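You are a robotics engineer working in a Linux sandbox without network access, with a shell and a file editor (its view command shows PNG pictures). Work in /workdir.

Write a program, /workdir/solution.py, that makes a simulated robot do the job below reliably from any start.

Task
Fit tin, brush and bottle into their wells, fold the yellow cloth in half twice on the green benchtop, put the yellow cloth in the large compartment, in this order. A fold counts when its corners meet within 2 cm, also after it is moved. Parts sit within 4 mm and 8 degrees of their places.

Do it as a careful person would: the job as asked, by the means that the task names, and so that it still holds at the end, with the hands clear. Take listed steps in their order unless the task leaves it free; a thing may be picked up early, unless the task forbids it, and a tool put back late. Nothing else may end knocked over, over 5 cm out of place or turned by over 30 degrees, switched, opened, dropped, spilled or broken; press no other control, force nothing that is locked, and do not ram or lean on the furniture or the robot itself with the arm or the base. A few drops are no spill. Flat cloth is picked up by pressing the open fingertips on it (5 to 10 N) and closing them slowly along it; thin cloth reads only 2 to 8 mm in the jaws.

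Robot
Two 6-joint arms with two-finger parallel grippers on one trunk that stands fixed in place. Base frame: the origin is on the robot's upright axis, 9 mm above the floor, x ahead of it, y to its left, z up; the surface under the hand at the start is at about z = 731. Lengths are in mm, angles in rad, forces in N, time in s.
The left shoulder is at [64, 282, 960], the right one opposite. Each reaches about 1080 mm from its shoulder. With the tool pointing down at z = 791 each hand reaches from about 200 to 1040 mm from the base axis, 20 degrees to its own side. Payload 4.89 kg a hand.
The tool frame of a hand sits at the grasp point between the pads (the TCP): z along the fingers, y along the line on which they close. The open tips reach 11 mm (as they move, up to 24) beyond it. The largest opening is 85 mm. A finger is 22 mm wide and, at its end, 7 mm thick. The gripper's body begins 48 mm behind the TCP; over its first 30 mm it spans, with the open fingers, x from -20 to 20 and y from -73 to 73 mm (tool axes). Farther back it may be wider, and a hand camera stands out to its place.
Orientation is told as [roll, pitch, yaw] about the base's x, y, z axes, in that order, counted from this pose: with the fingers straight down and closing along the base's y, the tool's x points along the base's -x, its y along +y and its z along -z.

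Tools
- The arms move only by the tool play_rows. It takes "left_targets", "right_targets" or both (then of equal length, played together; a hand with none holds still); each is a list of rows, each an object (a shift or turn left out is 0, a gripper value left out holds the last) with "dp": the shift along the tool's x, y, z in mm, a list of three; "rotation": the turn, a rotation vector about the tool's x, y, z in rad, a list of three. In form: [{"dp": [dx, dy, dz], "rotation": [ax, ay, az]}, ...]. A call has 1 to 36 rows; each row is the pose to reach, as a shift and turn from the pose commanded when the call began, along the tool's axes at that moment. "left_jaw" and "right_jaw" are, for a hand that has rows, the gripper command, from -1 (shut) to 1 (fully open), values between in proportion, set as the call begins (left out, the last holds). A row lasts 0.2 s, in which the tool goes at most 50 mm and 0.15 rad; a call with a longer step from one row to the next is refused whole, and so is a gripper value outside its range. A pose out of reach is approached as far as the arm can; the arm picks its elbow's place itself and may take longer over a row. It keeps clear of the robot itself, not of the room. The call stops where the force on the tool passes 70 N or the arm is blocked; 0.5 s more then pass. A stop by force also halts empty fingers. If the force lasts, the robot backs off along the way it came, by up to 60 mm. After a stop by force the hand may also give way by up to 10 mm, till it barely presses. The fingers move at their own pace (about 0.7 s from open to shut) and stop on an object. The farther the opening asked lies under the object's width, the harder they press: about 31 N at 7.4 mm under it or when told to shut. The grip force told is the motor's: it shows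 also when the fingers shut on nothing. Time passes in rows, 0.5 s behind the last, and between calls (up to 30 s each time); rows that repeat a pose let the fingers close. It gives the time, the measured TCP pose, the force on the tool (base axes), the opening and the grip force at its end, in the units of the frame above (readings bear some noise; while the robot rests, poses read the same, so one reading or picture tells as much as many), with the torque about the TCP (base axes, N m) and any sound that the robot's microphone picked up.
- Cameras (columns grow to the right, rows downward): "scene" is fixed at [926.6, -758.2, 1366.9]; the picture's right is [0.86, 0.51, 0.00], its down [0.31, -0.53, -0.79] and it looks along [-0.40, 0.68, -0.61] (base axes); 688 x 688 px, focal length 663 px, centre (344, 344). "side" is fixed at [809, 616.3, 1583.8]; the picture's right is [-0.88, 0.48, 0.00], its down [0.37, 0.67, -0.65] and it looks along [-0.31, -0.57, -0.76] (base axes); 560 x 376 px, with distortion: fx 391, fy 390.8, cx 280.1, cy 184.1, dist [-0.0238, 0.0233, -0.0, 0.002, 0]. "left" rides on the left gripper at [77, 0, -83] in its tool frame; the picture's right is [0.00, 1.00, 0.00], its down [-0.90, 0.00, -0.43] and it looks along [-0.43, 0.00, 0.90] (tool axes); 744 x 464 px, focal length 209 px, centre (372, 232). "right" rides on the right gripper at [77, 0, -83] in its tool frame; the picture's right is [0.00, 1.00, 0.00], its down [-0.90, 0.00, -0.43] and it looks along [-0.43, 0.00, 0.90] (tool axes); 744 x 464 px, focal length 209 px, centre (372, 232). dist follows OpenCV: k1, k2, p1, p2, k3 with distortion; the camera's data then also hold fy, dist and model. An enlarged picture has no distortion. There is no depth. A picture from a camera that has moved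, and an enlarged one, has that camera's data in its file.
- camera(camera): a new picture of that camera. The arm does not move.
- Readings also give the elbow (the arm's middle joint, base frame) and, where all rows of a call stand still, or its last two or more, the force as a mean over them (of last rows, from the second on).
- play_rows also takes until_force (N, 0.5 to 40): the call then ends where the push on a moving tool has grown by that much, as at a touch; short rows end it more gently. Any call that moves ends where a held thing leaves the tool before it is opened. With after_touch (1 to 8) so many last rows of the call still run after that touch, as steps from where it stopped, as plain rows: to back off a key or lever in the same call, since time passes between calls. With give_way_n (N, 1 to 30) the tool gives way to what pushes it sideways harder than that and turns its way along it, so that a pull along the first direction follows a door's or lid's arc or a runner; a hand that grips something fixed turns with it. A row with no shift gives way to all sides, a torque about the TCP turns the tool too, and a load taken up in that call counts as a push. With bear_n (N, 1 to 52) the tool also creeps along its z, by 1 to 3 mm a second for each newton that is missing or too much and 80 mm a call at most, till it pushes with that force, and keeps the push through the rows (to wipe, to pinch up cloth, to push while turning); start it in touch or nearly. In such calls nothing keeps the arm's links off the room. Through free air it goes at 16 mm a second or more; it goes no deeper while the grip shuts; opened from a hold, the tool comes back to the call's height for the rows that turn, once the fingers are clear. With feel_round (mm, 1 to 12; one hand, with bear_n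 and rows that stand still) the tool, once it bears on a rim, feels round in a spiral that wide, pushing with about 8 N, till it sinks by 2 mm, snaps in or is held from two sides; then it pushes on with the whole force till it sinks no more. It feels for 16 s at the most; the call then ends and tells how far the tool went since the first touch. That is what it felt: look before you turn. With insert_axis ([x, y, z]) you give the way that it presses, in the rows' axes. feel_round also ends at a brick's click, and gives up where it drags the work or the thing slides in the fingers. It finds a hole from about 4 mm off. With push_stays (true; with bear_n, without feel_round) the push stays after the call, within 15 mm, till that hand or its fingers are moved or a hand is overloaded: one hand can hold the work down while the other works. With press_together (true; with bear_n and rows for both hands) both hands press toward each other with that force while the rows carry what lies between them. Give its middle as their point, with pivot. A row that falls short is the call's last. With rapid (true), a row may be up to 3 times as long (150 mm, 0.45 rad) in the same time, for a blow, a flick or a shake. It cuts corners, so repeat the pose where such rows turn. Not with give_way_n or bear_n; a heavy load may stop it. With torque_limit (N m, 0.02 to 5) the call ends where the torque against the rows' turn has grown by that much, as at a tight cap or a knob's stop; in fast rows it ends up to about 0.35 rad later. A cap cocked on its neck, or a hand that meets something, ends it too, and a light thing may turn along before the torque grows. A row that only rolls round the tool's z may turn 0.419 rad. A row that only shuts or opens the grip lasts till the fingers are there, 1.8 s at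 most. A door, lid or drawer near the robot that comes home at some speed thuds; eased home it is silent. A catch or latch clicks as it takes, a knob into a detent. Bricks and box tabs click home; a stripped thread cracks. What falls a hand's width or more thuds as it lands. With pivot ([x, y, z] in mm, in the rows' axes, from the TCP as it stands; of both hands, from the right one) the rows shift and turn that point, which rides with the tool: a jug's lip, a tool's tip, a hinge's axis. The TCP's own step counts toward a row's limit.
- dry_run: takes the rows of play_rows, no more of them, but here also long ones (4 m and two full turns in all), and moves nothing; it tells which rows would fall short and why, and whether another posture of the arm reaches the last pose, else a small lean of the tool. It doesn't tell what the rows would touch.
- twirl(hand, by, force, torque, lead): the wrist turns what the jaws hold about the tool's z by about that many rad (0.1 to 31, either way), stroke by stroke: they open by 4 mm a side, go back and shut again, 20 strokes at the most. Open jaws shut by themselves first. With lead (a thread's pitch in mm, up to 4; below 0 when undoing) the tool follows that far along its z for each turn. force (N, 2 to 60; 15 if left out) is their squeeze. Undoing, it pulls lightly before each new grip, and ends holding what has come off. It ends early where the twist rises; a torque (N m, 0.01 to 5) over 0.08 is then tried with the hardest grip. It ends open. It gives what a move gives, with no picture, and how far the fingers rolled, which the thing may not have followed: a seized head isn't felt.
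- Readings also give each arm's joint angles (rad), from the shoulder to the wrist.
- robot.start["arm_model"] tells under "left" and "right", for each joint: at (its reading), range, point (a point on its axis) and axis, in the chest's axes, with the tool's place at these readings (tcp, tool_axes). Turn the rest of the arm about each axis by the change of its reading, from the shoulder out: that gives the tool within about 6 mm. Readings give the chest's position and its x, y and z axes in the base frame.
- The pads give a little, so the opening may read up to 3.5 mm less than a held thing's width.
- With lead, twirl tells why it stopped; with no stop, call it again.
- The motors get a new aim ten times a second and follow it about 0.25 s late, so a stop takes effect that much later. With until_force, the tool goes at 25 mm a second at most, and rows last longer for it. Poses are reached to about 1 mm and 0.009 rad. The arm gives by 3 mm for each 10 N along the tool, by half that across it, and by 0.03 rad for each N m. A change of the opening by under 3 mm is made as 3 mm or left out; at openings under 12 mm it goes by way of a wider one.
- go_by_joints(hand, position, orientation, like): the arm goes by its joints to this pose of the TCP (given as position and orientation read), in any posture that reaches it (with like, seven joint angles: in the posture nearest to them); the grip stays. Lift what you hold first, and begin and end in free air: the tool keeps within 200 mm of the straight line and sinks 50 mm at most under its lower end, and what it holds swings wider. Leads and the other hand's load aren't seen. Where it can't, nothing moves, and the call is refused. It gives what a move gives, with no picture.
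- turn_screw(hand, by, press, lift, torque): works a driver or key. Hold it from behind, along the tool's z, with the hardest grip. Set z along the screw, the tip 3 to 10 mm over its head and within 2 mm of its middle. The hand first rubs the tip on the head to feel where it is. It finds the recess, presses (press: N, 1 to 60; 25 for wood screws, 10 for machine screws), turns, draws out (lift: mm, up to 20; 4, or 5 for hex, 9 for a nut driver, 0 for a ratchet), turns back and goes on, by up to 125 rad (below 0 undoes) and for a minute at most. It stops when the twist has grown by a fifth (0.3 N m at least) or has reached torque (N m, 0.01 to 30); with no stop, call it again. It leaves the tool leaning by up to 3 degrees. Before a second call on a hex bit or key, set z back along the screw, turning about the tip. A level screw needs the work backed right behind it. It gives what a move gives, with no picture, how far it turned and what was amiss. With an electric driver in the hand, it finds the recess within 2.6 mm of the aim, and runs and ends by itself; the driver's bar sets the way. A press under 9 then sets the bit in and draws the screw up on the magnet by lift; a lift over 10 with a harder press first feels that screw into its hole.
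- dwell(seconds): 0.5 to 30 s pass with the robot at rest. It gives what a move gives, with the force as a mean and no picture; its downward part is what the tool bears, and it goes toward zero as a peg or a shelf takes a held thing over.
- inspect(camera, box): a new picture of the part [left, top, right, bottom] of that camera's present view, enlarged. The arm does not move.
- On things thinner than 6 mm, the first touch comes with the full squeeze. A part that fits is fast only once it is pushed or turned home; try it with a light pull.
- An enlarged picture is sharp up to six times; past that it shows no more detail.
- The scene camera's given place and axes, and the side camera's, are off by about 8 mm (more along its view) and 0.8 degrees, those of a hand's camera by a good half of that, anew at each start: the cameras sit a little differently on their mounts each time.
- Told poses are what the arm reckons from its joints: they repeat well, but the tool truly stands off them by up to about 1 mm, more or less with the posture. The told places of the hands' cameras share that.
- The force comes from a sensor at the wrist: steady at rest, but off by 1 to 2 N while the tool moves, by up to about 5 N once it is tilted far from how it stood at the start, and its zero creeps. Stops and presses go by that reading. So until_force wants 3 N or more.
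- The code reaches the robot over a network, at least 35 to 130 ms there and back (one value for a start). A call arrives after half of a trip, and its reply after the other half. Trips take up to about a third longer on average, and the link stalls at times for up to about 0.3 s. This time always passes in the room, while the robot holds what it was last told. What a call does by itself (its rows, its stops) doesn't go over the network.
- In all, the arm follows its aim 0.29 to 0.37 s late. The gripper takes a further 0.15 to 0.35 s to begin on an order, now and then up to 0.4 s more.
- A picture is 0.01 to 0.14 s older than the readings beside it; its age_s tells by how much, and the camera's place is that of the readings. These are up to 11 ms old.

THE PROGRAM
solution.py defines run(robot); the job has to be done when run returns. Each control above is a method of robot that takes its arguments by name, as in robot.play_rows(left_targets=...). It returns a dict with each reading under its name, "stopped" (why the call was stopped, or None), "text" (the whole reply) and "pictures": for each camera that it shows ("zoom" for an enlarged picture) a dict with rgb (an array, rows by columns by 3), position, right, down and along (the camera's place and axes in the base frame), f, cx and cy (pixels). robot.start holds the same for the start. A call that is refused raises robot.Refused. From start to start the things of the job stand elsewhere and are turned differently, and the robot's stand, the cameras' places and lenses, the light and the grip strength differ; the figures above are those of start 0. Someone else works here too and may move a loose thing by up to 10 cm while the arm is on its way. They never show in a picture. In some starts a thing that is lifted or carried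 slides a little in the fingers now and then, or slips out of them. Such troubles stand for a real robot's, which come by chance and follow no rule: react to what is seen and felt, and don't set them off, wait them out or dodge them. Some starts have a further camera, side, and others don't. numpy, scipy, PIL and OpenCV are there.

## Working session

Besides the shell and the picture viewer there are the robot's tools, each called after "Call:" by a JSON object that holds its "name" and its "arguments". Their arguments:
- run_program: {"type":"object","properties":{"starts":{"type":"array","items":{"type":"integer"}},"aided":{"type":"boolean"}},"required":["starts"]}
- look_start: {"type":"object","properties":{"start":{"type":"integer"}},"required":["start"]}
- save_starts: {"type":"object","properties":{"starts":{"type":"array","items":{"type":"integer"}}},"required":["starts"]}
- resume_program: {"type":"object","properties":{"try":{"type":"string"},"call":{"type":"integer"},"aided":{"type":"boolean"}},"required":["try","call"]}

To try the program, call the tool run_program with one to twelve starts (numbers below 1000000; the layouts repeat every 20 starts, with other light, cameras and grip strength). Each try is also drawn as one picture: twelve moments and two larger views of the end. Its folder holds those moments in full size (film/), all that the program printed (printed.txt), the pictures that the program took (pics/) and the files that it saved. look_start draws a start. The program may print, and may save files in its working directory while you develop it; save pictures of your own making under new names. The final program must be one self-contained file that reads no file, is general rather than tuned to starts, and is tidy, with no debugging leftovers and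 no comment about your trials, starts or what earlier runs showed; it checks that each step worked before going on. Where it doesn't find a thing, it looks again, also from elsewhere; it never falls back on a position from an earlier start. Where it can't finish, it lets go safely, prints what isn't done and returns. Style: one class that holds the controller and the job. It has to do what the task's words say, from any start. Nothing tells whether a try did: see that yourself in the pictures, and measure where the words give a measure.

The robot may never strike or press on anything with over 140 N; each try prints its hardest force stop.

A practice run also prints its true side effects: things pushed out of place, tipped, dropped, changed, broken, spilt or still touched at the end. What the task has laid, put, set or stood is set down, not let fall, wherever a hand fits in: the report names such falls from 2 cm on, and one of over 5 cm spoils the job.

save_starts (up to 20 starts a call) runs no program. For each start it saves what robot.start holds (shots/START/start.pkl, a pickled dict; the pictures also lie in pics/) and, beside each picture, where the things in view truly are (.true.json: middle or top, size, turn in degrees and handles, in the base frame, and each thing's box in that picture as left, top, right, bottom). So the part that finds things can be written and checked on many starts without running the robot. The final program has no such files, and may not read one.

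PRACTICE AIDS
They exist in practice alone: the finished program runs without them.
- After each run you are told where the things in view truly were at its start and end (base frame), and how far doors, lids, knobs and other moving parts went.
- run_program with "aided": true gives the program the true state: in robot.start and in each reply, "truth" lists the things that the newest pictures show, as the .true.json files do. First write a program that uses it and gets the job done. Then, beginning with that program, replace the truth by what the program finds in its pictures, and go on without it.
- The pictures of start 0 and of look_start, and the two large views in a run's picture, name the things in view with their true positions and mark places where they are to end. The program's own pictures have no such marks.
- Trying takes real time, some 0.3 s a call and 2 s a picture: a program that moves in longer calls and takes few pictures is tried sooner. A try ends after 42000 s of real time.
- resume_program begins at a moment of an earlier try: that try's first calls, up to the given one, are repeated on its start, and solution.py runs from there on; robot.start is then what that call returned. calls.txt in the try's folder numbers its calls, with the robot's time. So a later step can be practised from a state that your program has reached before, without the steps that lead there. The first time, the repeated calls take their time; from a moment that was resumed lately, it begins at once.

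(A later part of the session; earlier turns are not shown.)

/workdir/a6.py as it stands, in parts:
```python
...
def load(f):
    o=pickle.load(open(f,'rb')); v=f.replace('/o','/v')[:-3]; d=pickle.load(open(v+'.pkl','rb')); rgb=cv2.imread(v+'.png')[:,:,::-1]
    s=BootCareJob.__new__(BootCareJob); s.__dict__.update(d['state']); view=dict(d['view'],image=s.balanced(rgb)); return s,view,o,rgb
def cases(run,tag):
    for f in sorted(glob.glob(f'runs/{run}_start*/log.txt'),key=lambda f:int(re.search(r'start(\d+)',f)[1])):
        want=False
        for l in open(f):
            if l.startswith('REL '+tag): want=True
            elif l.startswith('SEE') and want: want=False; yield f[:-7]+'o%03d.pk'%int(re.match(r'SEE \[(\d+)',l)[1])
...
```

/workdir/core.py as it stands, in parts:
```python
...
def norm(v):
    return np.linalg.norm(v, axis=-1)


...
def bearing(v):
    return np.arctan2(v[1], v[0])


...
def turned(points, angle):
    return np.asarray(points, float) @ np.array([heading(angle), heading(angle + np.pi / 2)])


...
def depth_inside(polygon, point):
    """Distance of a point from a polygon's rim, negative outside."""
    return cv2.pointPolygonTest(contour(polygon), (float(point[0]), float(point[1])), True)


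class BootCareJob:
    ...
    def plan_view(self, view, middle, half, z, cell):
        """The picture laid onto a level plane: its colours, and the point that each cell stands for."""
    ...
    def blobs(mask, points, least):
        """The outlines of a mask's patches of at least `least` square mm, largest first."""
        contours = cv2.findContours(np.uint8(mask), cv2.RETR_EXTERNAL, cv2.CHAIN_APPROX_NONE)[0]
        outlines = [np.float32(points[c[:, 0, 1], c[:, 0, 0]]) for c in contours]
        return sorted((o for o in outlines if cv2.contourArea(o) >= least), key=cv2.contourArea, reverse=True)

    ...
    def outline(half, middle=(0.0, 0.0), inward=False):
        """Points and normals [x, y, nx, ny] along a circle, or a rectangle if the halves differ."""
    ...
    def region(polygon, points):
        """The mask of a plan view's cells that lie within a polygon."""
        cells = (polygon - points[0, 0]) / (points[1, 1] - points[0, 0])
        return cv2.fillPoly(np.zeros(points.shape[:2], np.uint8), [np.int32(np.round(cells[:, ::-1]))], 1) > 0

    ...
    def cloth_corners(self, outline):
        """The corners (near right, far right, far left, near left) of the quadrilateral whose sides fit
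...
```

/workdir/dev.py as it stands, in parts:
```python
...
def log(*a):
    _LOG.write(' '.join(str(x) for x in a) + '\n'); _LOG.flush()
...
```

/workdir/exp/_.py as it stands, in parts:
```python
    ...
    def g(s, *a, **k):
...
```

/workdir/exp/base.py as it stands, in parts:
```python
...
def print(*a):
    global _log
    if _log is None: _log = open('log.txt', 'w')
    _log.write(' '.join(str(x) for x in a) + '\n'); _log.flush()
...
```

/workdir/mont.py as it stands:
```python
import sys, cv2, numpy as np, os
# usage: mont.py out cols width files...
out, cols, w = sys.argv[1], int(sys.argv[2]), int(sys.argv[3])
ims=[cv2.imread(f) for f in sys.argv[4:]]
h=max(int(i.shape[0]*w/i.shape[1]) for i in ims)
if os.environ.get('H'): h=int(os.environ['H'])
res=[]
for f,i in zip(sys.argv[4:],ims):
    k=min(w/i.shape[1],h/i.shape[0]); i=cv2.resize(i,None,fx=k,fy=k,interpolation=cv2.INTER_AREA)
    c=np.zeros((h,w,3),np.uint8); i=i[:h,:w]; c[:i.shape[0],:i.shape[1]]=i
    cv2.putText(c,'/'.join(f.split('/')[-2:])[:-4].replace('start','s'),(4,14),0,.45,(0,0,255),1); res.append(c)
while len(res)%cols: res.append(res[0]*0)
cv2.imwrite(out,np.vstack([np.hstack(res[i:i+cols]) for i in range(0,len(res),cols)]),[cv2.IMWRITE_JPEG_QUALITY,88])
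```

```bash
cd /workdir && ls -d runs/00[5-8]*; for d in runs/007_start*; do echo $d; cut -c1-110 $d/log.txt | grep -v "^   TEXT" | awk '{k=$3$4$5$6$7; if (k!=p) print; p=k}' | head -40; done | cut -c1-90 | head -120
```

```text
runs/005_start0
runs/005_start13
runs/005_start17
runs/005_start19
runs/006_start1
runs/006_start19
runs/006_start2
runs/006_start3
runs/006_start4
runs/006_start5
runs/007_start12
runs/007_start15
runs/007_start19
runs/007_start8
runs/008_start12
runs/008_start8
runs/008_start9
runs/007_start12
tin {centre: [608, -430, 762], yaw: -160, tilt: 17} [ 615.54 -439.14    1.47]
brush {centre: [608, -516, 782], yaw: 82, tilt: 12} [ 607.18 -518.7     1.47]
bottle {centre: [556, -579, 785], yaw: -104, tilt: 90} [ 599.97 -587.32    1.47]
MARK parts call 43
[46 151s] heap: (106 -328 7) (137 -200 1) (65 -329 1) (-38 -264 12) open 0.24 top 48.0 | l
[51 174s] pinched: (93 -327 16) (141 -201 1) (66 -321 1) (-29 -269 5) open 0.23 top 42.0 |
   STOP 53 stopped in row 3 (left hand): the held thing left the tool; the commanded pose 
[53 175s] lifted: (86 -309 31) (142 -201 1) (70 -331 1) (-29 -269 5) open 0.22 top 76.0 | 
[54 181s] hang: (3 -52 327) (51 -71 111) (51 -168 17) (-4 -55 155) open 0.15 top 373.0 | l
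[56 183s] stretch 125 True: (3 -68 327) (50 -86 110) (42 -179 15) (-2 -67 156) open 0.15 t
[57 184s] stretch 135 True: (3 -77 328) (50 -94 111) (44 -187 15) (-4 -75 156) open 0.15 t
[58 185s] stretch 140 True: (3 -83 326) (46 -96 109) (51 -189 14) (-9 -83 154) open 0.15 t
[59 187s] stretch 145 True: (3 -87 328) (49 -104 111) (45 -198 16) (-4 -87 156) open 0.15 
[60 188s] stretch 150 True: (2 -92 327) (47 -107 110) (46 -200 14) (-6 -92 155) open 0.15 
[62 193s] laid: (-264 -84 1) (-58 -99 46) (16 -207 1) (-128 -108 7) open 0.3 top 50.0 | l(
[68 206s] flat: (-243 -85 1) (-58 -98 45) (16 -207 1) (-127 -106 8) open 0.3 top 49.0 | l(
MARK flat call 68
END 206.5 real 444.9712564945221 cpu 1.30699505
runs/007_start15
   STOP 5 stopped in row 5 (right hand): the held thing left the tool; the commanded pose 
tin {centre: [633, -437, 764], yaw: -53, tilt: 0} [ 631.37 -438.95    1.41]
brush {centre: [619, -518, 765], yaw: 81, tilt: 0} [ 618.85 -517.97    1.41]
   STOP 42 stopped in row 5 (right hand): it sank and bears again, or is held from two sid
bottle {centre: [607, -585, 784], yaw: -44, tilt: 0} [ 608.06 -586.12    1.41]
MARK parts call 44
[47 121s] heap: (3 331 5) (-37 253 2) (75 87 1) (-53 113 3) open 0.3 top 43.0 | l(48 255 3
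[52 134s] pinched: (3 331 5) (-37 253 2) (75 87 1) (-53 113 3) open 0.3 top 43.0 | l(-39 1
[54 135s] lifted: (3 331 5) (-37 253 2) (75 87 1) (-53 113 3) open 0.3 top 43.0 | l(-38 12
[55 138s] hang: (3 331 5) (-37 253 2) (75 87 1) (-53 113 3) open 0.3 top 43.0 | l(0 141 36
[57 140s] stretch 125 True: (3 331 5) (-37 253 2) (75 87 1) (-53 113 3) open 0.3 top 43.0 
[58 142s] stretch 135 True: (3 331 5) (-37 253 2) (75 87 1) (-53 113 3) open 0.3 top 43.0 
[59 143s] stretch 140 True: (3 331 5) (-37 253 2) (75 87 1) (-53 113 3) open 0.3 top 43.0 
[60 144s] stretch 145 True: (3 331 5) (-37 253 2) (75 87 1) (-53 113 3) open 0.3 top 43.0 
[61 145s] stretch 150 True: (3 331 5) (-37 253 2) (75 87 1) (-53 113 3) open 0.3 top 43.0 
[63 150s] laid: (3 331 5) (-37 253 2) (75 87 1) (-53 113 3) open 0.3 top 43.0 | l(-291 175
[69 163s] flat: (3 331 5) (-37 253 2) (75 87 1) (-53 113 3) open 0.3 top 43.0 | l(-76 50 3
MARK flat call 69
END 162.6 real 159.12407517433167 cpu 1.08825974
runs/007_start19
tin {centre: [703, -211, 765], yaw: 179, tilt: 0} [ 702.53 -211.33    1.71]
   STOP 17 stopped in row 10 (right hand): the held thing left the tool; the commanded pos
brush {centre: [714, -290, 766], yaw: 98, tilt: 0} [ 713.67 -290.55    1.71]
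bottle {centre: [698, -379, 753], yaw: -66, tilt: 90} [ 723.27 -358.88    1.71]
MARK parts call 42
[45 116s] heap: (66 310 1) (-38 171 1) (38 36 1) (-82 79 17) open 0.35 top 53.0 | l(52 155
[50 132s] pinched: (66 310 1) (-38 171 1) (38 36 1) (-82 79 17) open 0.35 top 53.0 | l(-72
[52 134s] lifted: (66 310 1) (-38 171 1) (38 36 1) (-82 79 17) open 0.35 top 53.0 | l(-73 
[53 138s] hang: (66 310 1) (-38 171 1) (38 36 1) (-82 79 17) open 0.35 top 53.0 | l(0 139 
[55 140s] stretch 125 True: (66 310 1) (-38 171 1) (38 36 1) (-82 79 17) open 0.35 top 53.
[56 141s] stretch 135 True: (66 310 1) (-38 171 1) (38 36 1) (-82 79 17) open 0.35 top 53.
[57 142s] stretch 140 True: (66 310 1) (-38 171 1) (38 36 1) (-82 79 17) open 0.35 top 53.
[58 144s] stretch 145 True: (66 310 1) (-38 171 1) (38 36 1) (-82 79 17) open 0.35 top 53.
[59 145s] stretch 150 True: (66 310 1) (-38 171 1) (38 36 1) (-82 79 17) open 0.35 top 53.
[61 150s] laid: (66 310 1) (-38 171 1) (38 36 1) (-82 79 17) open 0.35 top 53.0 | l(-288 1
[67 163s] flat: (66 310 1) (-38 171 1) (38 36 1) (-82 79 17) open 0.35 top 53.0 | l(-73 30
MARK flat call 67
END 163.2 real 159.51021933555603 cpu 1.036170388
runs/007_start8
tin {centre: [633, -418, 766], yaw: -35, tilt: 0} [ 632.89 -417.9     1.36]
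brush {centre: [616, -495, 768], yaw: -102, tilt: 0} [ 616.25 -496.15    1.36]
bottle {centre: [601, -563, 787], yaw: -88, tilt: 0} [ 601.91 -563.64    1.36]
MARK parts call 51
[54 139s] heap: (-63 -70 1) (-36 -156 1) (73 -208 1) (-97 -138 1) open 0.22 top 59.0 | l(-
[59 158s] pinched: (-94 -64 1) (-50 -147 0) (75 -197 0) (-111 -139 1) open 0.23 top 55.0 |
   STOP 61 stopped in row 3 (left hand): the held thing left the tool; the commanded pose 
[61 160s] lifted: (-94 -64 1) (-50 -146 1) (79 -199 1) (-110 -139 1) open 0.24 top 54.0 | 
[62 165s] hang: (-94 -64 1) (-50 -146 1) (79 -199 1) (-110 -139 1) open 0.24 top 54.0 | l(
[64 167s] stretch 125 True: (-94 -64 1) (-50 -146 1) (79 -199 1) (-110 -139 1) open 0.24 t
[65 168s] stretch 135 True: (-94 -64 1) (-50 -146 1) (79 -199 1) (-110 -139 1) open 0.24 t
[66 169s] stretch 140 True: (-94 -64 1) (-50 -146 1) (79 -199 1) (-110 -139 1) open 0.24 t
[67 170s] stretch 145 True: (-94 -64 1) (-50 -146 1) (79 -199 1) (-110 -139 1) open 0.24 t
[68 172s] stretch 150 True: (-94 -64 1) (-50 -146 1) (79 -199 1) (-110 -139 1) open 0.24 t
[70 177s] laid: (-94 -64 1) (-50 -146 1) (79 -199 1) (-110 -139 1) open 0.24 top 54.0 | l(
[76 190s] flat: (-94 -64 1) (-50 -146 1) (79 -199 1) (-110 -139 1) open 0.24 top 54.0 | l(
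MARK flat call 76
END 189.7 real 238.4431858062744 cpu 1.266947
```

```bash
cd /workdir && grep -l "tips" runs/00*/log.txt; for d in $(grep -l " tips " runs/00*/log.txt); do echo $d; grep -v "^   TEXT" $d | awk '{k=$2$3$4$5$6$7; if (k!=p || /tips/) print; p=k}' | cut -c1-60 | tr '\n' '|' | sed 's/  */ /g' | cut -c1-1300; echo; done; grep "fit_part\|after carry" runs/005_start13/log.txt | cut -c1-220
```

```text
runs/006_start1/log.txt
runs/006_start19/log.txt
runs/006_start2/log.txt
runs/006_start3/log.txt
runs/006_start4/log.txt
runs/006_start5/log.txt
runs/009_start9/log.txt
runs/006_start1/log.txt
brush tips 3 pic 5| 12.1 True [1. 1.] -12 1 33.5 32.1| 13.9 True [0. 1.] -12 0 33.5 32.1| 17.1 True [0. 0.] -12 0 33.5 32.6| 18.7 True [0. 0.] -12 1 33.5 31.7| 20.2 True [1. 1.] -11 0 33.5 32.0| 21.8 True [-0. 0.] -12 1 33.5 31.8| 23.4 True [-0. 0.] -12 0 33.5 31.8| 25.0 True [0. 1.] -12 1 33.5 31.3|brush tips 13.0 pic 23| 37.5 True [-0. 1.] -22 0 34.1 31.6| 39.1 True [-0. 0.] -22 0 34.1 31.4| 41.0 True [0. 1.] -22 0 34.1 32.2| 44.4 True [1. 1.] -22 1 34.1 31.6| 46.0 True [1. 1.] -22 0 34.1 32.4| 47.6 True [0. 0.] -22 0 34.1 31.8| 49.2 True [0. 1.] -22 0 34.1 32.1| 50.7 True [0. 1.] -22 1 34.1 32.3|brush tips 3 pic 41| 63.5 True [0. 0.] -12 1 33.5 31.3| 65.1 True [0. 1.] -11 0 33.5 31.8| 69.9 True [-0. 0.] -12 0 33.5 31.7| 71.4 True [0. 1.] -11 0 33.5 31.6| 73.0 True [-0. 0.] -11 0 33.5 31.8| 74.6 True [0. 0.] -12 0 33.5 31.7|brush tips 13.0 pic 59| 89.8 True [-0. 1.] -21 0 34.1 31.7| 91.4 True [-1. 1.] -37 0 28.5 4.6| STOP 62 stopped in row 1 (left hand): the held thing left| 92.6 False [-1. 12.] -38 0 0.0 25.8|bottle tips 3 pic 70| 104.5 True [-1. 0.] 7 1 29.4 31.4| 106.1 True [-1. 0.] 7 0 29.4 31.8| 109.2 True [-1. 0.] 8 0 29.4 31.6| 110.8 True [-1. 0.] 7 0 29.4 31.8| 114.0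 True [-1. 1.] 7 0 29.4 32.0| 117.1 True [-0. 0.] 8 0 29.4 32.3|bottle tips 18.0 pic 88| 129.7 True [0. 0

runs/006_start19/log.txt
brush tips 3 pic 5| 12.6 True [-1. 0.] -12 0 33.6 42.1| 14.1 True [-0. 1.] -12 0 33.6 42.5| 15.7 True [-1. 1.] -12 0 33.6 42.1| 17.2 True [-0. 1.] -12 0 33.6 42.2| 18.8 True [-1. 0.] -12 0 33.6 42.1| 22.0 True [-0. 1.] -12 1 33.6 42.2| 23.5 True [-0. 0.] -12 0 33.6 42.8| 25.1 True [-1. -0.] -12 0 33.6 42.4|brush tips 13.0 pic 23| 37.2 True [-0. 1.] -21 0 33.9 43.0| 38.7 True [0. 0.] -21 0 33.9 42.3| 41.9 True [0. 1.] -21 0 33.9 43.2| 43.4 True [1. 0.] -21 0 33.9 42.6| 45.0 True [0. 0.] -22 0 33.9 42.8| 46.5 True [0. 0.] -21 0 33.9 43.1| 48.1 True [-0. 1.] -21 1 33.9 43.0| 49.6 True [-0. 1.] -21 0 33.9 42.9|brush tips 3 pic 41| 62.4 True [-1. 1.] -13 0 33.6 42.6| 64.0 True [-1. 0.] -18 0 33.9 43.0| 65.5 True [-0. 1.] -18 0 33.9 42.7| 68.7 True [-1. 1.] -26 0 33.9 0.3| 70.2 True [-0. 0.] -26 0 33.9 42.6| 71.8 True [0. 1.] -26 0 33.9 42.9| 73.4 True [-0. 0.] -26 0 33.9 42.2| 74.9 True [0. 0.] -26 0 33.9 43.4|brush tips 13.0 pic 59| 86.5 True [0. 1.] -22 0 33.9 42.7| 89.7 True [0. 0.] -22 0 33.9 42.9| 91.2 True [1. 0.] -22 0 33.9 42.4| 92.8 True [-0. 0.] -22 0 33.9 42.8| 94.4 True [0. 0.] -22 1 33.9 42.4| 95.9 True [1. 1.] -22 0 33.9 42.9| 97.6 True [1. 0.] -22 0 33.9 42.9| 99.2 True [-0. 0.] -22 0 33.9 42.9|bottle tips 3 pic 77| 112.5 True [-0. 1.] 7 1 29.6 42.8| 114.1 True [-1. 1.]

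runs/006_start2/log.txt
brush tips 3 pic 5| 11.2 True [ 0. -1.] -12 0 33.6 22.9| 12.7 True [0. 0.] -11 1 33.6 22.9| 14.2 True [-1. 0.] -11 0 33.6 22.6| 15.8 True [-0. 0.] -12 0 33.6 22.8| 17.3 True [-1. 1.] -12 0 33.6 22.5| 18.9 True [-0. -0.] -11 0 33.6 23.1| 20.4 True [-0. 0.] -11 0 33.6 22.6| 21.9 True [-1. -0.] -11 0 33.6 22.5| 23.5 True [-0. -0.] -11 0 33.6 22.7|brush tips 13.0 pic 23| 35.6 True [-1. 0.] -21 0 33.9 22.8| 37.1 True [-1. -0.] -22 0 33.9 22.4| 38.7 True [-1. 0.] -21 1 33.9 22.8| 40.2 True [-1. 0.] -22 0 33.9 22.5| 41.8 True [-1. -0.] -22 0 33.9 22.5| 43.3 True [-1. 0.] -22 0 33.9 22.5| 44.8 True [-0. -0.] -21 1 33.9 22.8| 46.3 True [-1. -0.] -21 0 33.9 22.6|brush tips 3 pic 41| 60.4 True [-0. -0.] -12 1 33.9 22.5| 62.0 True [-0. 0.] -12 1 33.9 22.5| 63.5 True [-0. -0.] -12 0 33.9 23.2| 65.0 True [-1. 0.] -12 0 33.9 22.8| 66.5 True [-1. 1.] -12 0 33.9 22.5| 68.1 True [-1. 0.] -11 0 33.9 23.0| 69.7 True [-1. -0.] -12 0 33.9 23.0| 71.2 True [-0. -0.] -12 1 33.9 23.1| 72.7 True [-1. -0.] -11 0 33.9 23.0|brush tips 13.0 pic 59| 84.9 True [-1. 0.] -21 1 33.9 22.2| 86.4 True [-0. 1.] -21 1 33.9 22.5| 87.9 True [0. 0.] -20 0 33.9 22.8| 89.5 True [-0. -0.] -21 0 33.9 23.5| 91.2 True [-1. -0.] -21 1 33.9 22.6| 92.7 True [-1. 0.] -21 1 33.9 22.8| 94.3 True [-0. -0.] -21 0 33.9 22.8| 95.8 True [-

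runs/006_start3/log.txt
brush tips 3 pic 5| 12.5 True [-63. -9.] -26 0 0.0 24.6| 14.0 True [-97. 28.] -26 0 0.0 24.7| 15.6 True [-63. -9.] -26 0 0.0 24.5| 17.1 True [-97. 28.] -26 0 0.0 25.3| 18.6 True [-63. -9.] -26 0 0.0 24.7| 20.2 True [-97. 29.] -26 0 0.0 25.2| 21.8 True [-63. -10.] -26 0 0.0 24.9| 23.3 True [-96. 29.] -26 0 0.0 24.4| 24.9 True [-64. -9.] -26 0 0.0 25.2|brush tips 13.0 pic 23| 37.6 True [-0. -0.] -22 0 34.0 30.6| 39.1 True [1. 0.] -22 0 34.0 30.9| 40.7 True [ 0. -0.] -21 0 34.0 30.2| 42.2 True [0. 0.] -22 0 34.0 30.7| 43.8 True [-1. 0.] -21 0 34.0 30.5| 45.3 True [ 0. -0.] -22 0 34.0 30.7| 46.9 True [ 0. -0.] -21 0 34.0 30.7| 48.4 True [0. 0.] -21 0 34.0 31.4| 50.0 True [ 0. -0.] -22 0 34.0 30.5|brush tips 3 pic 41| 62.0 True [-0. 0.] -12 0 34.0 31.2| 63.6 True [-0. -0.] -12 0 34.0 30.6| 65.1 True [-0. 0.] -12 0 34.0 31.2| 66.7 True [ 0. -1.] -12 0 34.0 30.3| 68.2 True [ 0. -0.] -12 0 34.0 30.8| 69.8 True [-0. -0.] -12 0 34.0 30.6| 71.3 True [ 0. -0.] -12 0 33.6 30.7| 72.9 True [0. 0.] -12 0 33.6 30.2| 74.4 True [ 0. -0.] -12 0 33.6 30.5|brush tips 13.0 pic 59| 86.6 True [-0. 0.] -22 0 34.0 30.2| 88.2 True [-1. -1.] -36 1 32.8 3.6| STOP 62 stopped in row 1 (left hand): the held thing left| 89.6 False [-1. -6.] -38 0 0.0 23.1|bottle tips 3 pic 70| 101.2 True [-0. -0.] 6 0 29.6 30.7| 

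runs/006_start4/log.txt
brush tips 3 pic 5| 12.4 True [0. 0.] -13 0 33.5 33.3| 13.9 True [1. 0.] -12 0 33.5 33.7| 15.5 True [ 1. -1.] -13 0 33.5 33.7| 17.0 True [0. 1.] -12 0 33.5 34.1| 18.6 True [-0. 0.] -13 0 33.5 33.4| 20.1 True [0. 1.] -13 0 33.5 33.8| 21.7 True [1. 0.] -13 0 33.5 34.2| 23.3 True [0. 0.] -12 1 33.5 33.6| 24.8 True [1. 0.] -12 0 33.5 33.7|brush tips 13.0 pic 23| 37.3 True [-1. 0.] -22 0 34.0 33.7| 38.8 True [-0. 0.] -21 0 34.0 33.8| 40.4 True [-0. -0.] -22 0 34.0 33.7| 41.9 True [-1. -0.] -22 0 34.0 34.0| 43.5 True [-1. 0.] -22 0 34.0 33.0| 46.6 True [-1. 1.] -22 0 34.0 33.8| 48.2 True [-1. -0.] -22 0 34.0 34.1| 49.7 True [-0. 0.] -22 0 34.0 33.7|brush tips 3 pic 41| 62.4 True [0. 0.] -12 0 33.5 33.4| 65.5 True [-0. 0.] -12 1 33.5 33.6| 67.0 True [ 1. -0.] -13 0 33.5 33.8| 68.6 True [ 0. -0.] -12 1 33.5 33.6| 70.1 True [-0. -0.] -13 0 33.5 33.0| 71.7 True [ 0. -0.] -15 0 33.5 34.1| 74.8 True [0. 0.] -15 0 33.5 33.7|brush tips 13.0 pic 59| 87.0 True [-0. 0.] -22 0 34.0 33.9| 88.5 True [-0. 0.] -23 1 34.0 33.4| 91.0 True [-0. 1.] -22 0 34.0 34.1| 93.4 True [-0. 0.] -22 0 34.0 33.8| 95.0 True [-1. 0.] -22 0 34.0 33.5| 96.5 True [-0. -0.] -23 0 34.0 34.0| 98.1 True [-0. 0.] -23 0 34.0 34.0| 99.7 True [-0. 0.] -22 0 34.0 33.8| 101.2 True [-0. -0.] -22 0 34.0 33.7|bottle tips 3 pic 77| 114

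runs/006_start5/log.txt
brush tips 3 pic 5| 13.0 True [-1. 1.] -11 0 33.6 39.4| 14.6 True [-0. 1.] -11 0 33.6 38.9| 16.2 True [-1. 1.] -12 0 33.6 38.7| 17.7 True [-1. 1.] -11 0 33.6 39.1| 19.3 True [0. 0.] -11 0 33.6 38.8| 20.9 True [-1. -0.] -12 0 33.6 38.2| 22.5 True [-0. 1.] -12 0 33.6 38.9| 24.0 True [-0. 1.] -11 0 33.6 38.3| 25.6 True [0. 0.] -11 0 33.6 38.7|brush tips 13.0 pic 23| 38.1 True [0. 1.] -22 1 34.1 38.9| 39.7 True [0. 1.] -22 0 34.1 38.9| 41.3 True [0. 1.] -22 1 34.1 38.4| 42.8 True [0. 0.] -22 0 34.1 38.6| 44.4 True [0. 1.] -22 0 34.1 38.9| STOP 29 stopped in row 4 (left hand): the force on the to| 45.7 False [1. 5.] -35 79 34.1 0.1|brush tilted {'name': 'boot brush', 'centre': [519.0, 245.0,|bottle tips 3 pic 37| 57.7 True [0. 0.] 7 0 30.0 38.8| 59.3 True [ 0. -0.] 8 0 30.0 38.5| 60.9 True [0. 0.] 7 0 30.0 38.9| 62.4 True [0. 0.] 8 0 30.0 39.0| 64.0 True [-0. -0.] 7 0 30.0 38.9| 65.6 True [-0. 0.] 7 0 30.0 38.9| 67.3 True [-0. -1.] 7 0 30.0 38.8| 68.8 True [-0. -0.] 7 0 30.0 38.4|bottle tips 18.0 pic 55| 82.9 True [ 1. -1.] -8 0 29.5 39.0| 84.5 True [ 0. -0.] -8 0 29.5 38.6| 86.1 True [ 1. -0.] -8 1 29.5 39.0| 87.7 True [0. 0.] -8 0 29.5 38.4| 89.2 True [ 1. -1.] -8 0 29.5 38.9| 90.8 True [1. 0.] -8 0 29.5 38.4| 92.4 True [1. 0.] -9 1 29.5 38.2| 93.9 True [ 0. -0.] -8 0 29.5 38.3| 95.

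runs/009_start9/log.txt
[1 86s] before A: (-37 217 1) (-7 -93 12) (-312 -126 1) (-33| A right w [2.5, 4.8] 2.5 corner rel tips d,e,z -1 -7 11 | A left w [2.5, 4.8] 2.5 corner rel tips d,e,z -1 -20 0 l|[12 112s] before B: (-16 219 2) (15 -78 4) (-282 -123 1) (-3| B right w [2.8, 2.5] 2.5 corner rel tips d,e,z -3 -25 -1| B left w [2.8, 2.5] 2.8 corner rel tips d,e,z -6 -21 -16|[23 136s] before C: (-46 214 1) (-19 -84 3) (-278 -125 1) (-| C right w [2.5, 2.8] 2.8 corner rel tips d,e,z -2 -18 3 | C left w [2.5, 2.8] 2.5 corner rel tips d,e,z -1 -21 0 l|[34 155s] before D: (-13 219 1) (8 -79 2) (-287 -122 1) (-31| D right w [2.5, 2.0] 2.0 corner rel tips d,e,z 1 1 0 lea| D left w [2.5, 2.0] 2.5 corner rel tips d,e,z -2 1 1 lea|[45 175s] before E: (-41 218 1) (-20 -82 1) (-308 -120 1) (-| E right w [1.7, 3.1] 2.8 corner rel tips d,e,z -3 -8 -16| E left w [1.7, 3.1] 1.7 corner rel tips d,e,z -15 -14 -1|[56 200s] before F: (-23 229 4) (-11 -64 1) (-284 -114 1) (-| STOP 62 stopped in row 4 (left hand): the held thing left| F right w [0.0, 2.0] 2.0 corner rel tips d,e,z -26 -18 -| F left w [0.0, 2.0] 0.0 corner rel tips d,e,z -46 -15 -4| STOP 65 stopped in row 5 (right hand): the force on the t|[67 220s] before G: (-38 233 2) (-10 -72 1) (-301 -121 1) (-| G right w [3.9, 3.1] 3.1 corner rel tips d,e,z 0 -22 8 l| 

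 [36 99s] fit_part(tin, <view 36>, [786. 210.   0.], 0.00) -> ([786.11 210.14   0.47], -1.26) {centre: [787, 209, 742], yaw: 52, tilt: 0}
   after carry 44 [ 633.3 -124.4  775.8   -0.1   -0.     0. ] 55.8 {centre: [633, -124, 756], yaw: 53, tilt: 0}
 [52 132s] fit_part(tin, <view 52>, [ 632. -124.    0.], 0.00) -> ([ 632.05 -124.27   -0.52], -2.89) {centre: [633, -124, 742], yaw: 53, tilt: 0}
   after carry 62 [ 688.2  -503.    807.7    -0.26    0.     -0.01] 56.2 {centre: [690, -504, 788], yaw: 23, tilt: 1}
 [71 161s] fit_part(tin, <view 71>, [ 689.32 -503.25    1.32], 20.00) -> ([ 690.09 -503.4     1.56], 17.20) {centre: [691, -504, 760], yaw: 23, tilt: 0}
 [75 169s] fit_part(brush, <view 75>, [692.   174.     1.22], 0.00) -> ([691.09 174.19   1.13], -0.24) {centre: [692, 174, 744], yaw: 65, tilt: 0}
   after carry 83 [ 668.9  -580.8   824.1    -1.83    0.01    0.  ] 33.9 {centre: [669, -582, 803], yaw: -105, tilt: 1}
 [92 201s] fit_part(brush, <view 92>, [ 669.16 -580.47    1.32], 20.00) -> ([ 668.7  -580.49    1.31], 16.66) {centre: [670, -581, 762], yaw: -105, tilt: 0}
 [96 210s] fit_part(bottle, <view 96>, [542.  -6.   0.], 0.00) -> ([542.07  -6.82   0.09], -1.28) {centre: [543, -6, 763], yaw: -143, tilt: 0}
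   after carry 104 [ 651.8  -647.    833.7    -0.26    0.     -0.  ] 29.2 {centre: [652, -648, 826], yaw: 174, tilt: 0}
 [112 240s] fit_part(bottle, <view 112>, [ 651.84 -647.19    1.32], 20.00) -> ([ 650.95 -647.2     1.19], 16.11) {centre: [652, -648, 781], yaw: 175, tilt: 0}
```

```bash
cd /workdir && ls runs/005_start13/v*.png | tr '\n' ' ' | sed 's/runs.005_start13.//g'; d=runs/005_start13; H=260 python3 mont.py view/m.jpg 5 1500 $d/v036.png $d/v075.png $d/v096.png $d/v071.png $d/v092.png $d/v112.png $d/v044.png $d/v083.png $d/v104.png $d/v062.png; ls runs/007_start19/film | head -3
```

```text
v002.png v003.png v009.png v011.png v013.png v015.png v018.png v020.png v022.png v024.png v033.png v036.png v042.png v044.png v050.png v052.png v060.png v062.png v071.png v073.png v075.png v080.png v083.png v092.png v094.png v096.png v101.png v104.png v112.png ls: cannot access 'runs/007_start19/film': No such file or directory
```

View /workdir/view/m.jpg

```text
read_image /workdir/view/m.jpg failed: ret.returncode=1, ret.stderr=b'convert: the picture is 7500x520 pixels; each side may be at most 4096\n'
```

```bash
cd /workdir && d=runs/005_start13; H=260 python3 mont.py view/m.jpg 5 300 $d/v036.png $d/v075.png $d/v096.png $d/v071.png $d/v092.png $d/v112.png $d/v044.png $d/v083.png $d/v104.png $d/v062.png
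```

```text
(no output)
```

View /workdir/view/m.jpg

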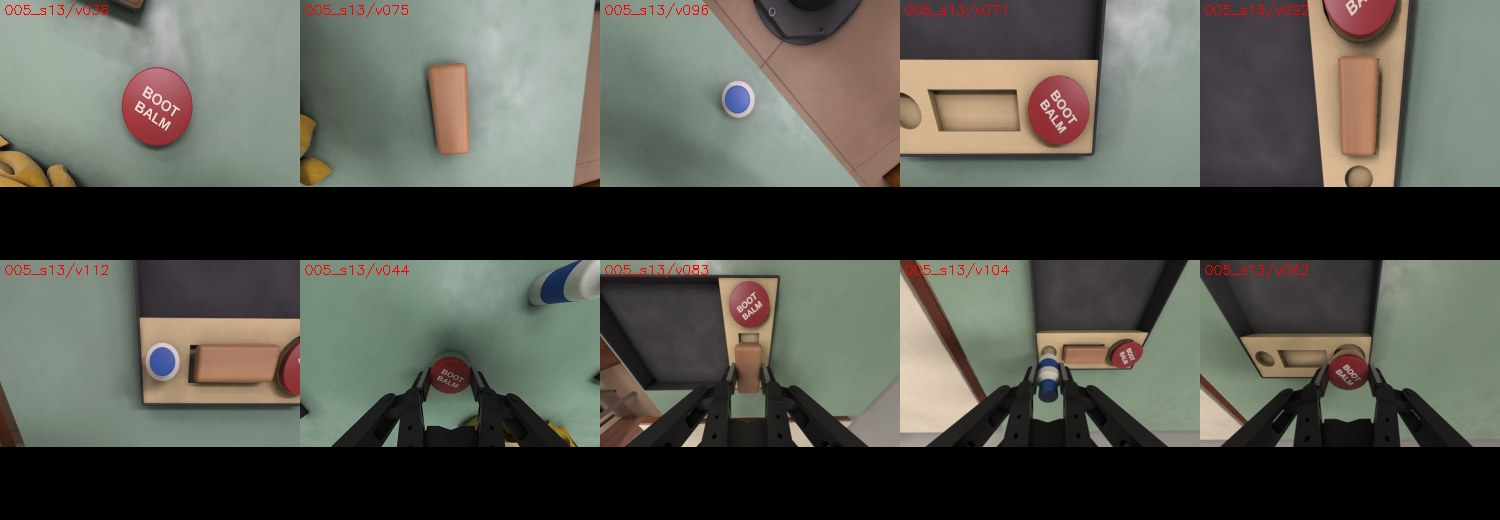

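```bash
cd /workdir && cat > b3.py <<'EOF'
import sys,glob,pickle,re,cv2,numpy as np
from core import *
import a6
np.set_printoptions(precision=0,suppress=True,linewidth=200)
def hem_points(s,view,outline):
    cell=0.5
    colours,points=s.plan_view(view,(outline.max(0)+outline.min(0))/2,np.ptp(outline,axis=0)/2+5,s.bench_z+3,cell)
    shade=np.log(colours[...,0]+colours[...,1])
    inside=ndimage.distance_transform_edt(s.region(outline,points))*cell
    w=np.float32(inside>2); fine=w*(shade-cv2.GaussianBlur(shade*w,(0,0),3)/(cv2.GaussianBlur(w,(0,0),3)+1e-6))
    offsets=np.dstack(np.mgrid[-20:21,-20:21])*cell; R=[]
    for angle in np.arange(0,np.pi,np.pi/18):
        across,along=np.moveaxis(turned(offsets,angle),-1,0); bell=np.exp(-(across/0.8)**2/2-(along/4.0)**2/2)
        r=np.hypot(*(cv2.filter2D(fine,-1,np.float32(bell*wave(1.6*across))) for wave in (np.cos,np.sin))); R.append(r/np.median(r[inside>4]))
    E=np.max(R,0)*(inside>4)
    P=[o for o in s.blobs(E>6,points,8) if cv2.minEnclosingCircle(o)[1]>8]
    return np.vstack(P) if P else np.zeros((0,2))
if __name__=='__main__':
  D=[]
  for run in sys.argv[1].split(','):
    for tag in ('fold1','fold2','pulled','stowed','slid'):
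      for f in a6.cases(run,tag):
        s,view,o,rgb=a6.load(f); c,stray=s.cloth_corners(o['outline'])
        if 'order' not in s.__dict__: continue
        D.append(dict(f=f,tag=tag,c=c,stray=stray,own=o['own'][s.order],outline=o['outline'],P=hem_points(s,view,o['outline']),z=s.bench_z,stage=s.stage,box=s.box))
  pickle.dump(D,open('b3.pk','wb')); print(len(D))
EOF
time python3 b3.py 037,043,053
cat > b4.py <<'EOF'
from b3 import *
D=pickle.load(open('b3.pk','rb'))
R=[]
for d in D:
    c,o,P=d['c'],d['own'],d['P']; sides=norm(c-np.roll(c,-1,0))
    if (d['tag']=='fold1')!=(sys.argv[1]=='1') or d['stray']>60: continue
    if d['tag']=='fold1': g=norm(o[::2]-o[1::2]); gx=norm((o[::2]-o[1::2])[:,:2]); g3,gx=g.max(),gx.max(); oc=[3,0]
    else: g3=norm(o[:,None]-o[None]).max(); gx=norm(o[:,None,:2]-o[None,:,:2]).max(); oc=[3]
    dep=np.array([depth_inside(c,p) for p in P]); near=np.min([norm(P-c[i]) for i in oc],0)<60 if len(P) else dep>0
    rel=turned(o[:,:2]-c[3],-bearing(c[2]-c[3]))
    R.append((gx,'%-14s %-6s xy %3d 3d %3d sides %s stray %2d blunt %2d near %2d all %2d'%(d['f'][5:8]+d['f'].split('start')[1][:-3],d['tag'],gx,g3,sides,d['stray'],max(-depth_inside(d['outline'],c[i]) for i in oc),dep[near].max(initial=0),dep.max(initial=0))+('' if d['tag']=='fold1' else ' '+' '.join('(%d %d)'%(a,-b) for a,b in rel))))
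for r in sorted(R): print(r[1].replace('.',''))
EOF
python3 b4.py 2
```

```text
134
0435/o306      fold2  xy   6 3d  16 sides [156 158 159 162] stray  5 blunt  5 near  7 all  9 (3 9) (2 7) (5 4) (8 5)
04312/o210     fold2  xy   9 3d   9 sides [157 161 161 159] stray  3 blunt  2 near  6 all  6 (5 3) (8 -3) (0 0) (4 4)
0530/o246      fold2  xy  10 3d  13 sides [158 160 159 159] stray  3 blunt  3 near 11 all 16 (7 5) (2 4) (4 2) (-1 10)
0438/o195      fold2  xy  10 3d  11 sides [160 156 162 156] stray  6 blunt  6 near  9 all 19 (4 2) (7 -1) (7 3) (0 6)
04316/o161     fold2  xy  11 3d  11 sides [162 159 156 156] stray  6 blunt  6 near 15 all 15 (2 5) (7 1) (4 0) (9 10)
04316/o199     stowed xy  11 3d  15 sides [161 164 160 160] stray  3 blunt  3 near 12 all 12 (4 5) (7 2) (4 1) (15 5)
04312/o223     stowed xy  11 3d  11 sides [158 154 159 159] stray  5 blunt  3 near 12 all 12 (6 6) (9 1) (2 6) (5 12)
04316/o472     fold2  xy  11 3d  13 sides [163 128 163 168] stray 21 blunt  9 near  0 all 12 (7 19) (8 19) (0 11) (4 8)
0439/o306      fold2  xy  12 3d  15 sides [159 156 168 162] stray 12 blunt  5 near 10 all 14 (11 7) (11 11) (2 6) (0 10)
04317/o184     fold2  xy  12 3d  14 sides [160 156 160 161] stray  3 blunt  3 near 13 all 36 (3 5) (5 2) (2 1) (3 14)
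0439/o341      stowed xy  13 3d  19 sides [157 155 163 160] stray  6 blunt  6 near 10 all 10 (16 0) (18 4) (10 5) (6 9)
0539/o220      fold2  xy  14 3d  21 sides [159 158 159 162] stray  4 blunt  4 near  8 all  9 (3 14) (4 9) (2 0) (1 9)
04317/o554     stowed xy  14 3d  14 sides [159 164 168 160] stray 10 blunt  3 near  6 all 10 (11 2) (13 0) (2 4) (1 8)
0534/o349      stowed xy  14 3d  14 sides [150 147 171 162] stray  8 blunt  7 near 14 all 17 (4 9) (6 7) (17 2) (14 15)
0537/o168      fold2  xy  14 3d  14 sides [158 160 157 161] stray  7 blunt  7 near 19 all 19 (1 8) (0 5) (10 1) (2 13)
04311/o356     stowed xy  14 3d  20 sides [152 159 171 168] stray 13 blunt  8 near 19 all 35 (15 14) (14 14) (10 9) (2 21)
0534/o360      slid   xy  14 3d  14 sides [152 148 171 163] stray  8 blunt  6 near 14 all 17 (2 8) (6 6) (16 1) (13 14)
04310/o195     fold2  xy  14 3d  16 sides [160 156 167 154] stray  6 blunt  6 near 11 all 12 (16 1) (9 6) (5 5) (6 12)
04311/o321     fold2  xy  14 3d  19 sides [160 164 170 156] stray 14 blunt  1 near  0 all 11 (12 9) (11 10) (0 2) (0 2)
04317/o538     fold2  xy  16 3d  16 sides [157 162 161 159] stray 10 blunt  2 near  8 all 18 (7 4) (11 1) (1 3) (-1 11)
04312/o361     stowed xy  18 3d  18 sides [156 159 164 161] stray  4 blunt  3 near 18 all 18 (4 4) (10 4) (0 4) (1 21)
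03714/o186     fold2  xy  19 3d  26 sides [161 161 154 160] stray  5 blunt  3 near  8 all 51 (150 17) (153 12) (152 -2) (136 7)
0537/o188      stowed xy  21 3d  31 sides [ 95 160 159 170] stray 51 blunt 11 near 25 all 25 (21 23) (18 11) (25 3) (22 9)
0537/o841      pulled xy  21 3d  26 sides [158 160 158 151] stray  5 blunt  5 near 14 all 14 (16 0) (2 2) (10 14) (0 14)
0438/o529      fold2  xy  21 3d  21 sides [158 157 166 156] stray  3 blunt  3 near 40 all 45 (10 0) (6 0) (-2 3) (1 18)
03713/o212     fold2  xy  22 3d  22 sides [158 163 150 154] stray 10 blunt -2 near 15 all 22 (139 16) (136 1) (141 4) (143 22)
0537/o868      slid   xy  23 3d  25 sides [ 86 161 137 147] stray 47 blunt  7 near  9 all  9 (24 -10) (9 -8) (20 5) (6 4)
0435/o653      fold2  xy  23 3d  27 sides [164 156 161 159] stray  9 blunt  9 near 37 all 37 (6 3) (6 5) (10 1) (7 24)
04317/o342     fold2  xy  23 3d  24 sides [161 150 166 165] stray 10 blunt  8 near  7 all 11 (6 14) (25 7) (17 5) (2 8)
04312/o344     fold2  xy  24 3d  24 sides [155 160 167 154] stray  7 blunt  7 near 16 all 16 (10 -1) (14 2) (5 1) (0 20)
0537/o855      stowed xy  24 3d  26 sides [134 154 138 163] stray 15 blunt  4 near 18 all 18 (15 1) (0 3) (11 17) (-1 18)
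05311/o385     stowed xy  24 3d  28 sides [159 161 160 168] stray  6 blunt  6 near  8 all  8 (0 27) (2 27) (6 4) (8 5)
0530/o589      stowed xy  25 3d  25 sides [130 151 168 174] stray 30 blunt 17 near 12 all 12 (3 24) (14 21) (16 3) (14 16)
0537/o477      stowed xy  25 3d  25 sides [148 172  78 177] stray 41 blunt  9 near 12 all 12 (6 28) (4 30) (4 4) (5 15)
05311/o396     slid   xy  26 3d  27 sides [160 163 158 165] stray  5 blunt  5 near  8 all  8 (0 25) (1 27) (5 1) (8 4)
0535/o221      fold2  xy  26 3d  27 sides [161 160 164 166] stray 12 blunt 12 near 18 all 18 (17 25) (0 21) (12 0) (16 9)
0537/o461      fold2  xy  27 3d  27 sides [159 166 157 163] stray  5 blunt  4 near  0 all  6 (5 23) (0 26) (3 0) (5 5)
04311/o490     fold2  xy  27 3d  38 sides [162 159 166 152] stray  5 blunt  4 near 17 all 17 (8 -2) (11 2) (2 0) (5 24)
0530/o573      fold2  xy  27 3d  27 sides [162 165 156 166] stray  7 blunt  7 near 12 all 12 (-1 28) (3 23) (3 1) (2 12)
04310/o233     stowed xy  27 3d  28 sides [154 155 173 166] stray  6 blunt  6 near 25 all 25 (18 1) (15 5) (10 2) (11 27)
0537/o825      pulled xy  27 3d  28 sides [159 158 157 156] stray  6 blunt  4 near 18 all 18 (15 -1) (1 2) (8 16) (-3 19)
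03712/o140     fold2  xy  27 3d  40 sides [159 158 151 155] stray  6 blunt  5 near 18 all 36 (140 21) (146 0) (148 7) (124 18)
04317/o355     stowed xy  29 3d  30 sides [151 156 154 161] stray 16 blunt  8 near 13 all 13 (8 3) (28 0) (22 5) (2 13)
04311/o503     stowed xy  30 3d  30 sides [161 144 152 161] stray 11 blunt  7 near 22 all 22 (16 11) (20 11) (8 10) (15 40)
0435/o665      stowed xy  30 3d  35 sides [149 129 156 121] stray 17 blunt  4 near 31 all 31 (1 3) (2 6) (4 6) (4 33)
05311/o369     fold2  xy  31 3d  32 sides [160 167 155 165] stray  8 blunt  2 near  7 all 14 (3 27) (0 26) (0 0) (6 -3)
0378/o149      fold2  xy  32 3d  35 sides [158 155 155 157] stray  4 blunt  2 near  0 all 77 (138 16) (155 0) (140 1) (136 25)
04310/o466     fold2  xy  32 3d  33 sides [158 164 162 170] stray 11 blunt  5 near 39 all 65 (11 0) (8 5) (-1 6) (7 32)
0535/o241      stowed xy  33 3d  36 sides [158 170 156 145] stray 13 blunt -3 near  6 all 10 (15 28) (-4 13) (1 -2) (3 8)
0370/o364      fold2  xy  37 3d  45 sides [160 153 151 159] stray  9 blunt  8 near 21 all 40 (124 19) (148 0) (148 6) (120 24)
0439/o531      stowed xy  37 3d  39 sides [159 161 167 181] stray  7 blunt  7 near 38 all 38 (10 4) (11 2) (25 12) (3 39)
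0537/o807      fold2  xy  37 3d  38 sides [159 155 156 162] stray  5 blunt  5 near 27 all 27 (15 1) (1 8) (1 10) (-3 34)
0437/o506      fold2  xy  38 3d  38 sides [161 151 170 161] stray  9 blunt  9 near 15 all 31 (13 4) (22 0) (2 13) (-8 22)
0438/o568      stowed xy  38 3d  38 sides [163 157 169 181] stray 10 blunt  6 near 39 all 42 (13 2) (10 2) (8 6) (1 39)
0433/o161      fold2  xy  41 3d  41 sides [154 152 170 177] stray  8 blunt  7 near 33 all 33 (30 8) (-1 31) (1 4) (2 38)
0539/o239      stowed xy  43 3d  44 sides [185 159 113 182] stray 53 blunt 21 near 11 all 11 (23 39) (33 -3) (27 -2) (22 5)
0437/o175      fold2  xy  44 3d  44 sides [155 168 160 170] stray 17 blunt 16 near 40 all 66 (23 -1) (1 19) (12 10) (3 38)
0435/o340      stowed xy  45 3d  45 sides [111 165 173 180] stray 13 blunt  6 near 33 all 64 (8 6) (8 3) (13 5) (3 48)
04317/o219     stowed xy  47 3d  47 sides [151 154 176 173] stray 29 blunt 18 near 33 all 33 (19 2) (19 0) (19 0) (-1 42)
0371/o137      fold2  xy  48 3d  48 sides [158 162 156 171] stray  5 blunt  4 near  0 all  6 (133 40) (156 19) (147 -5) (153 6)
0438/o208      stowed xy  49 3d  49 sides [199 167 150  89] stray 23 blunt  0 near 34 all 34 (-6 6) (-3 1) (0 6) (-26 45)
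0374/o179      fold2  xy  49 3d  49 sides [159 158 157 157] stray  7 blunt  2 near 17 all 43 (118 33) (155 0) (144 -1) (140 32)
04310/o500     stowed xy  50 3d  50 sides [146 168 143 181] stray 12 blunt  1 near 35 all 59 (18 0) (11 1) (0 2) (7 49)
0372/o241      fold2  xy  62 3d  62 sides [141 156 158 152] stray  9 blunt  9 near 14 all 44 (96 10) (159 6) (150 2) (146 16)
0433/o196      stowed xy  62 3d  62 sides [137 123 151 164] stray 20 blunt  5 near 36 all 36 (39 5) (16 28) (8 10) (7 60)
03713/o315     fold2  xy  66 3d  66 sides [158 161 157 157] stray 11 blunt  0 near 36 all 64 (151 7) (158 -2) (140 -6) (104 36)
04318/o227     fold2  xy  67 3d  67 sides [161 146 163 192] stray  7 blunt  7 near 36 all 39 (10 28) (8 32) (1 3) (12 69)
0437/o192      stowed xy  72 3d  72 sides [157 162 161 176] stray 12 blunt 12 near 39 all 67 (24 0) (4 14) (9 10) (-2 67)
0437/o519      stowed xy  83 3d  83 sides [146 157 189 168] stray 35 blunt 24 near 32 all 49 (35 8) (42 0) (22 18) (-4 70)
0534/o333      fold2  xy 102 3d 102 sides [159 156 157 157] stray  8 blunt  8 near 31 all 78 (0 11) (3 10) (11 0) (32 100)
0439/o492      fold2  xy 109 3d 109 sides [159 156 153 157] stray 14 blunt  1 near  8 all 77 (0 3) (1 0) (8 12) (32 105)
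0370/o493      stowed xy 128 3d 134 sides [158 202 158 173] stray 25 blunt  0 near 26 all 61 (151 20) (154 26) (109 13) (152 134)
0370/o239      fold2  xy 158 3d 158 sides [163 154 155 158] stray  4 blunt  1 near 40 all 68 (146 2) (157 0) (138 1) (52 117)
0372/o120      fold2  xy 167 3d 167 sides [160 148 159 162] stray 11 blunt  8 near 32 all 65 (151 4) (157 0) (154 -7) (61 132)
0370/o122      fold2  xy 181 3d 181 sides [158 160 156 154] stray 11 blunt  0 near 42 all 77 (144 7) (155 15) (143 1) (39 150)
0530/o808      fold2  xy 187 3d 188 sides [157 159 157 157] stray  4 blunt  3 near  0 all 78 (3 2) (4 3) (1 5) (129 141)
03712/o221     fold2  xy 189 3d 190 sides [161 157 154 155] stray 12 blunt  7 near 39 all 77 (132 37) (152 15) (135 5) (26 156)
0530/o828      stowed xy 201 3d 202 sides [137 149 104 106] stray 53 blunt  0 near  0 all 58 (-23 -30) (-25 -18) (-34 -23) (80 142)
0536/o221      fold2  xy 211 3d 211 sides [155 168 158 158] stray 14 blunt  2 near  0 all 77 (1 1) (3 8) (-2 2) (130 167)
0536/o237      stowed xy 225 3d 225 sides [154 153 171 185] stray  9 blunt  5 near 12 all 76 (5 3) (6 9) (17 5) (160 166)
0370/o472      fold2  xy 242 3d 242 sides [191 255 152 151] stray 21 blunt  1 near  5 all 57 (148 -1) (154 19) (118 -9) (176 225)
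0438/o317      fold2  xy 296 3d 296 sides [186 161 155 280] stray 20 blunt  6 near 40 all 76 (0 2) (8 0) (13 10) (19 297)
0371/o282      fold2  xy 308 3d 308 sides [157 304 157 316] stray  6 blunt  4 near  0 all  0 (125 0) (148 10) (161 306) (130 279)
real	0m40.102s
user	0m39.765s
sys	0m0.347s
```

```bash
cd /workdir && python3 b4.py 1 | grep -v "^037" | awk '{printf "%s %s/%s %s %s %s %s st%s bl%s n%s a%s | ", $1,$4,$6,$8,$9,$10,$11,$13,$15,$17,$19; if (NR%2==0) print ""}'
```

```text
04311/o290 5/5 [156 315 155 315] st2 bl1 n0 a0 | 0438/o498 5/7 [153 320 160 310] st5 bl0 n0 a0 | 
05311/o299 5/7 [153 320 156 312] st4 bl4 n2 a2 | 04316/o441 5/12 [156 317 154 316] st3 bl2 n11 a11 | 
0537/o427 6/19 [154 318 155 313] st4 bl3 n5 a5 | 04316/o130 7/7 [156 317 152 313] st4 bl0 n6 a6 | 
04317/o153 7/14 [151 315 157 319] st4 bl2 n4 a4 | 0439/o274 7/18 [155 320 154 309] st3 bl0 n0 a0 | 
0530/o176 7/9 [154 319 152 311] st6 bl2 n7 a7 | 0539/o181 7/12 [153 316 154 314] st4 bl1 n3 a3 | 
04317/o507 7/17 [154 317 155 312] st5 bl1 n0 a0 | 0438/o285 7/8 [154 317 153 315] st6 bl3 n5 a5 | 
04311/o459 7/13 [156 318 153 311] st5 bl-1 n0 a0 | 0438/o164 7/7 [154 318 152 310] st5 bl1 n6 a8 | 
0534/o263 7/13 [154 319 153 312] st4 bl4 n12 a12 | 04312/o313 8/8 [155 319 153 301] st8 bl-1 n4 a5 | 
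0435/o622 9/18 [153 317 154 313] st4 bl4 n4 a5 | 0439/o461 9/18 [152 319 156 315] st6 bl6 n4 a4 | 
0437/o475 9/13 [155 317 155 313] st5 bl5 n8 a8 | 0530/o773 9/9 [156 322 153 313] st5 bl5 n8 a8 | 
04310/o162 10/10 [157 318 156 307] st3 bl2 n15 a15 | 04318/o194 10/21 [154 319 154 307] st3 bl0 n0 a0 | 
0530/o539 11/18 [154 319 155 312] st5 bl5 n7 a8 | 0535/o151 11/17 [156 319 162 314] st7 bl4 n0 a0 | 
0537/o134 12/15 [151 317 156 313] st4 bl3 n5 a9 | 0435/o275 13/13 [159 320 152 309] st7 bl3 n0 a0 | 
04312/o178 13/13 [150 319 157 313] st10 bl0 n7 a12 | 0536/o177 16/23 [153 317 155 315] st4 bl4 n9 a9 | 
0537/o773 16/19 [155 323 159 314] st5 bl5 n0 a0 | 04317/o311 21/22 [154 322 158 313] st6 bl5 n14 a14 | 
04310/o435 22/28 [156 310 159 317] st9 bl9 n24 a24 | 0437/o144 29/30 [158 316 155 319] st16 bl16 n12 a12 | 
0433/o130 41/41 [153 317 160 323] st20 bl20 n0 a0 | 0530/o419 65/66 [134 317 142 311] st23 bl4 n24 a65 | 
```

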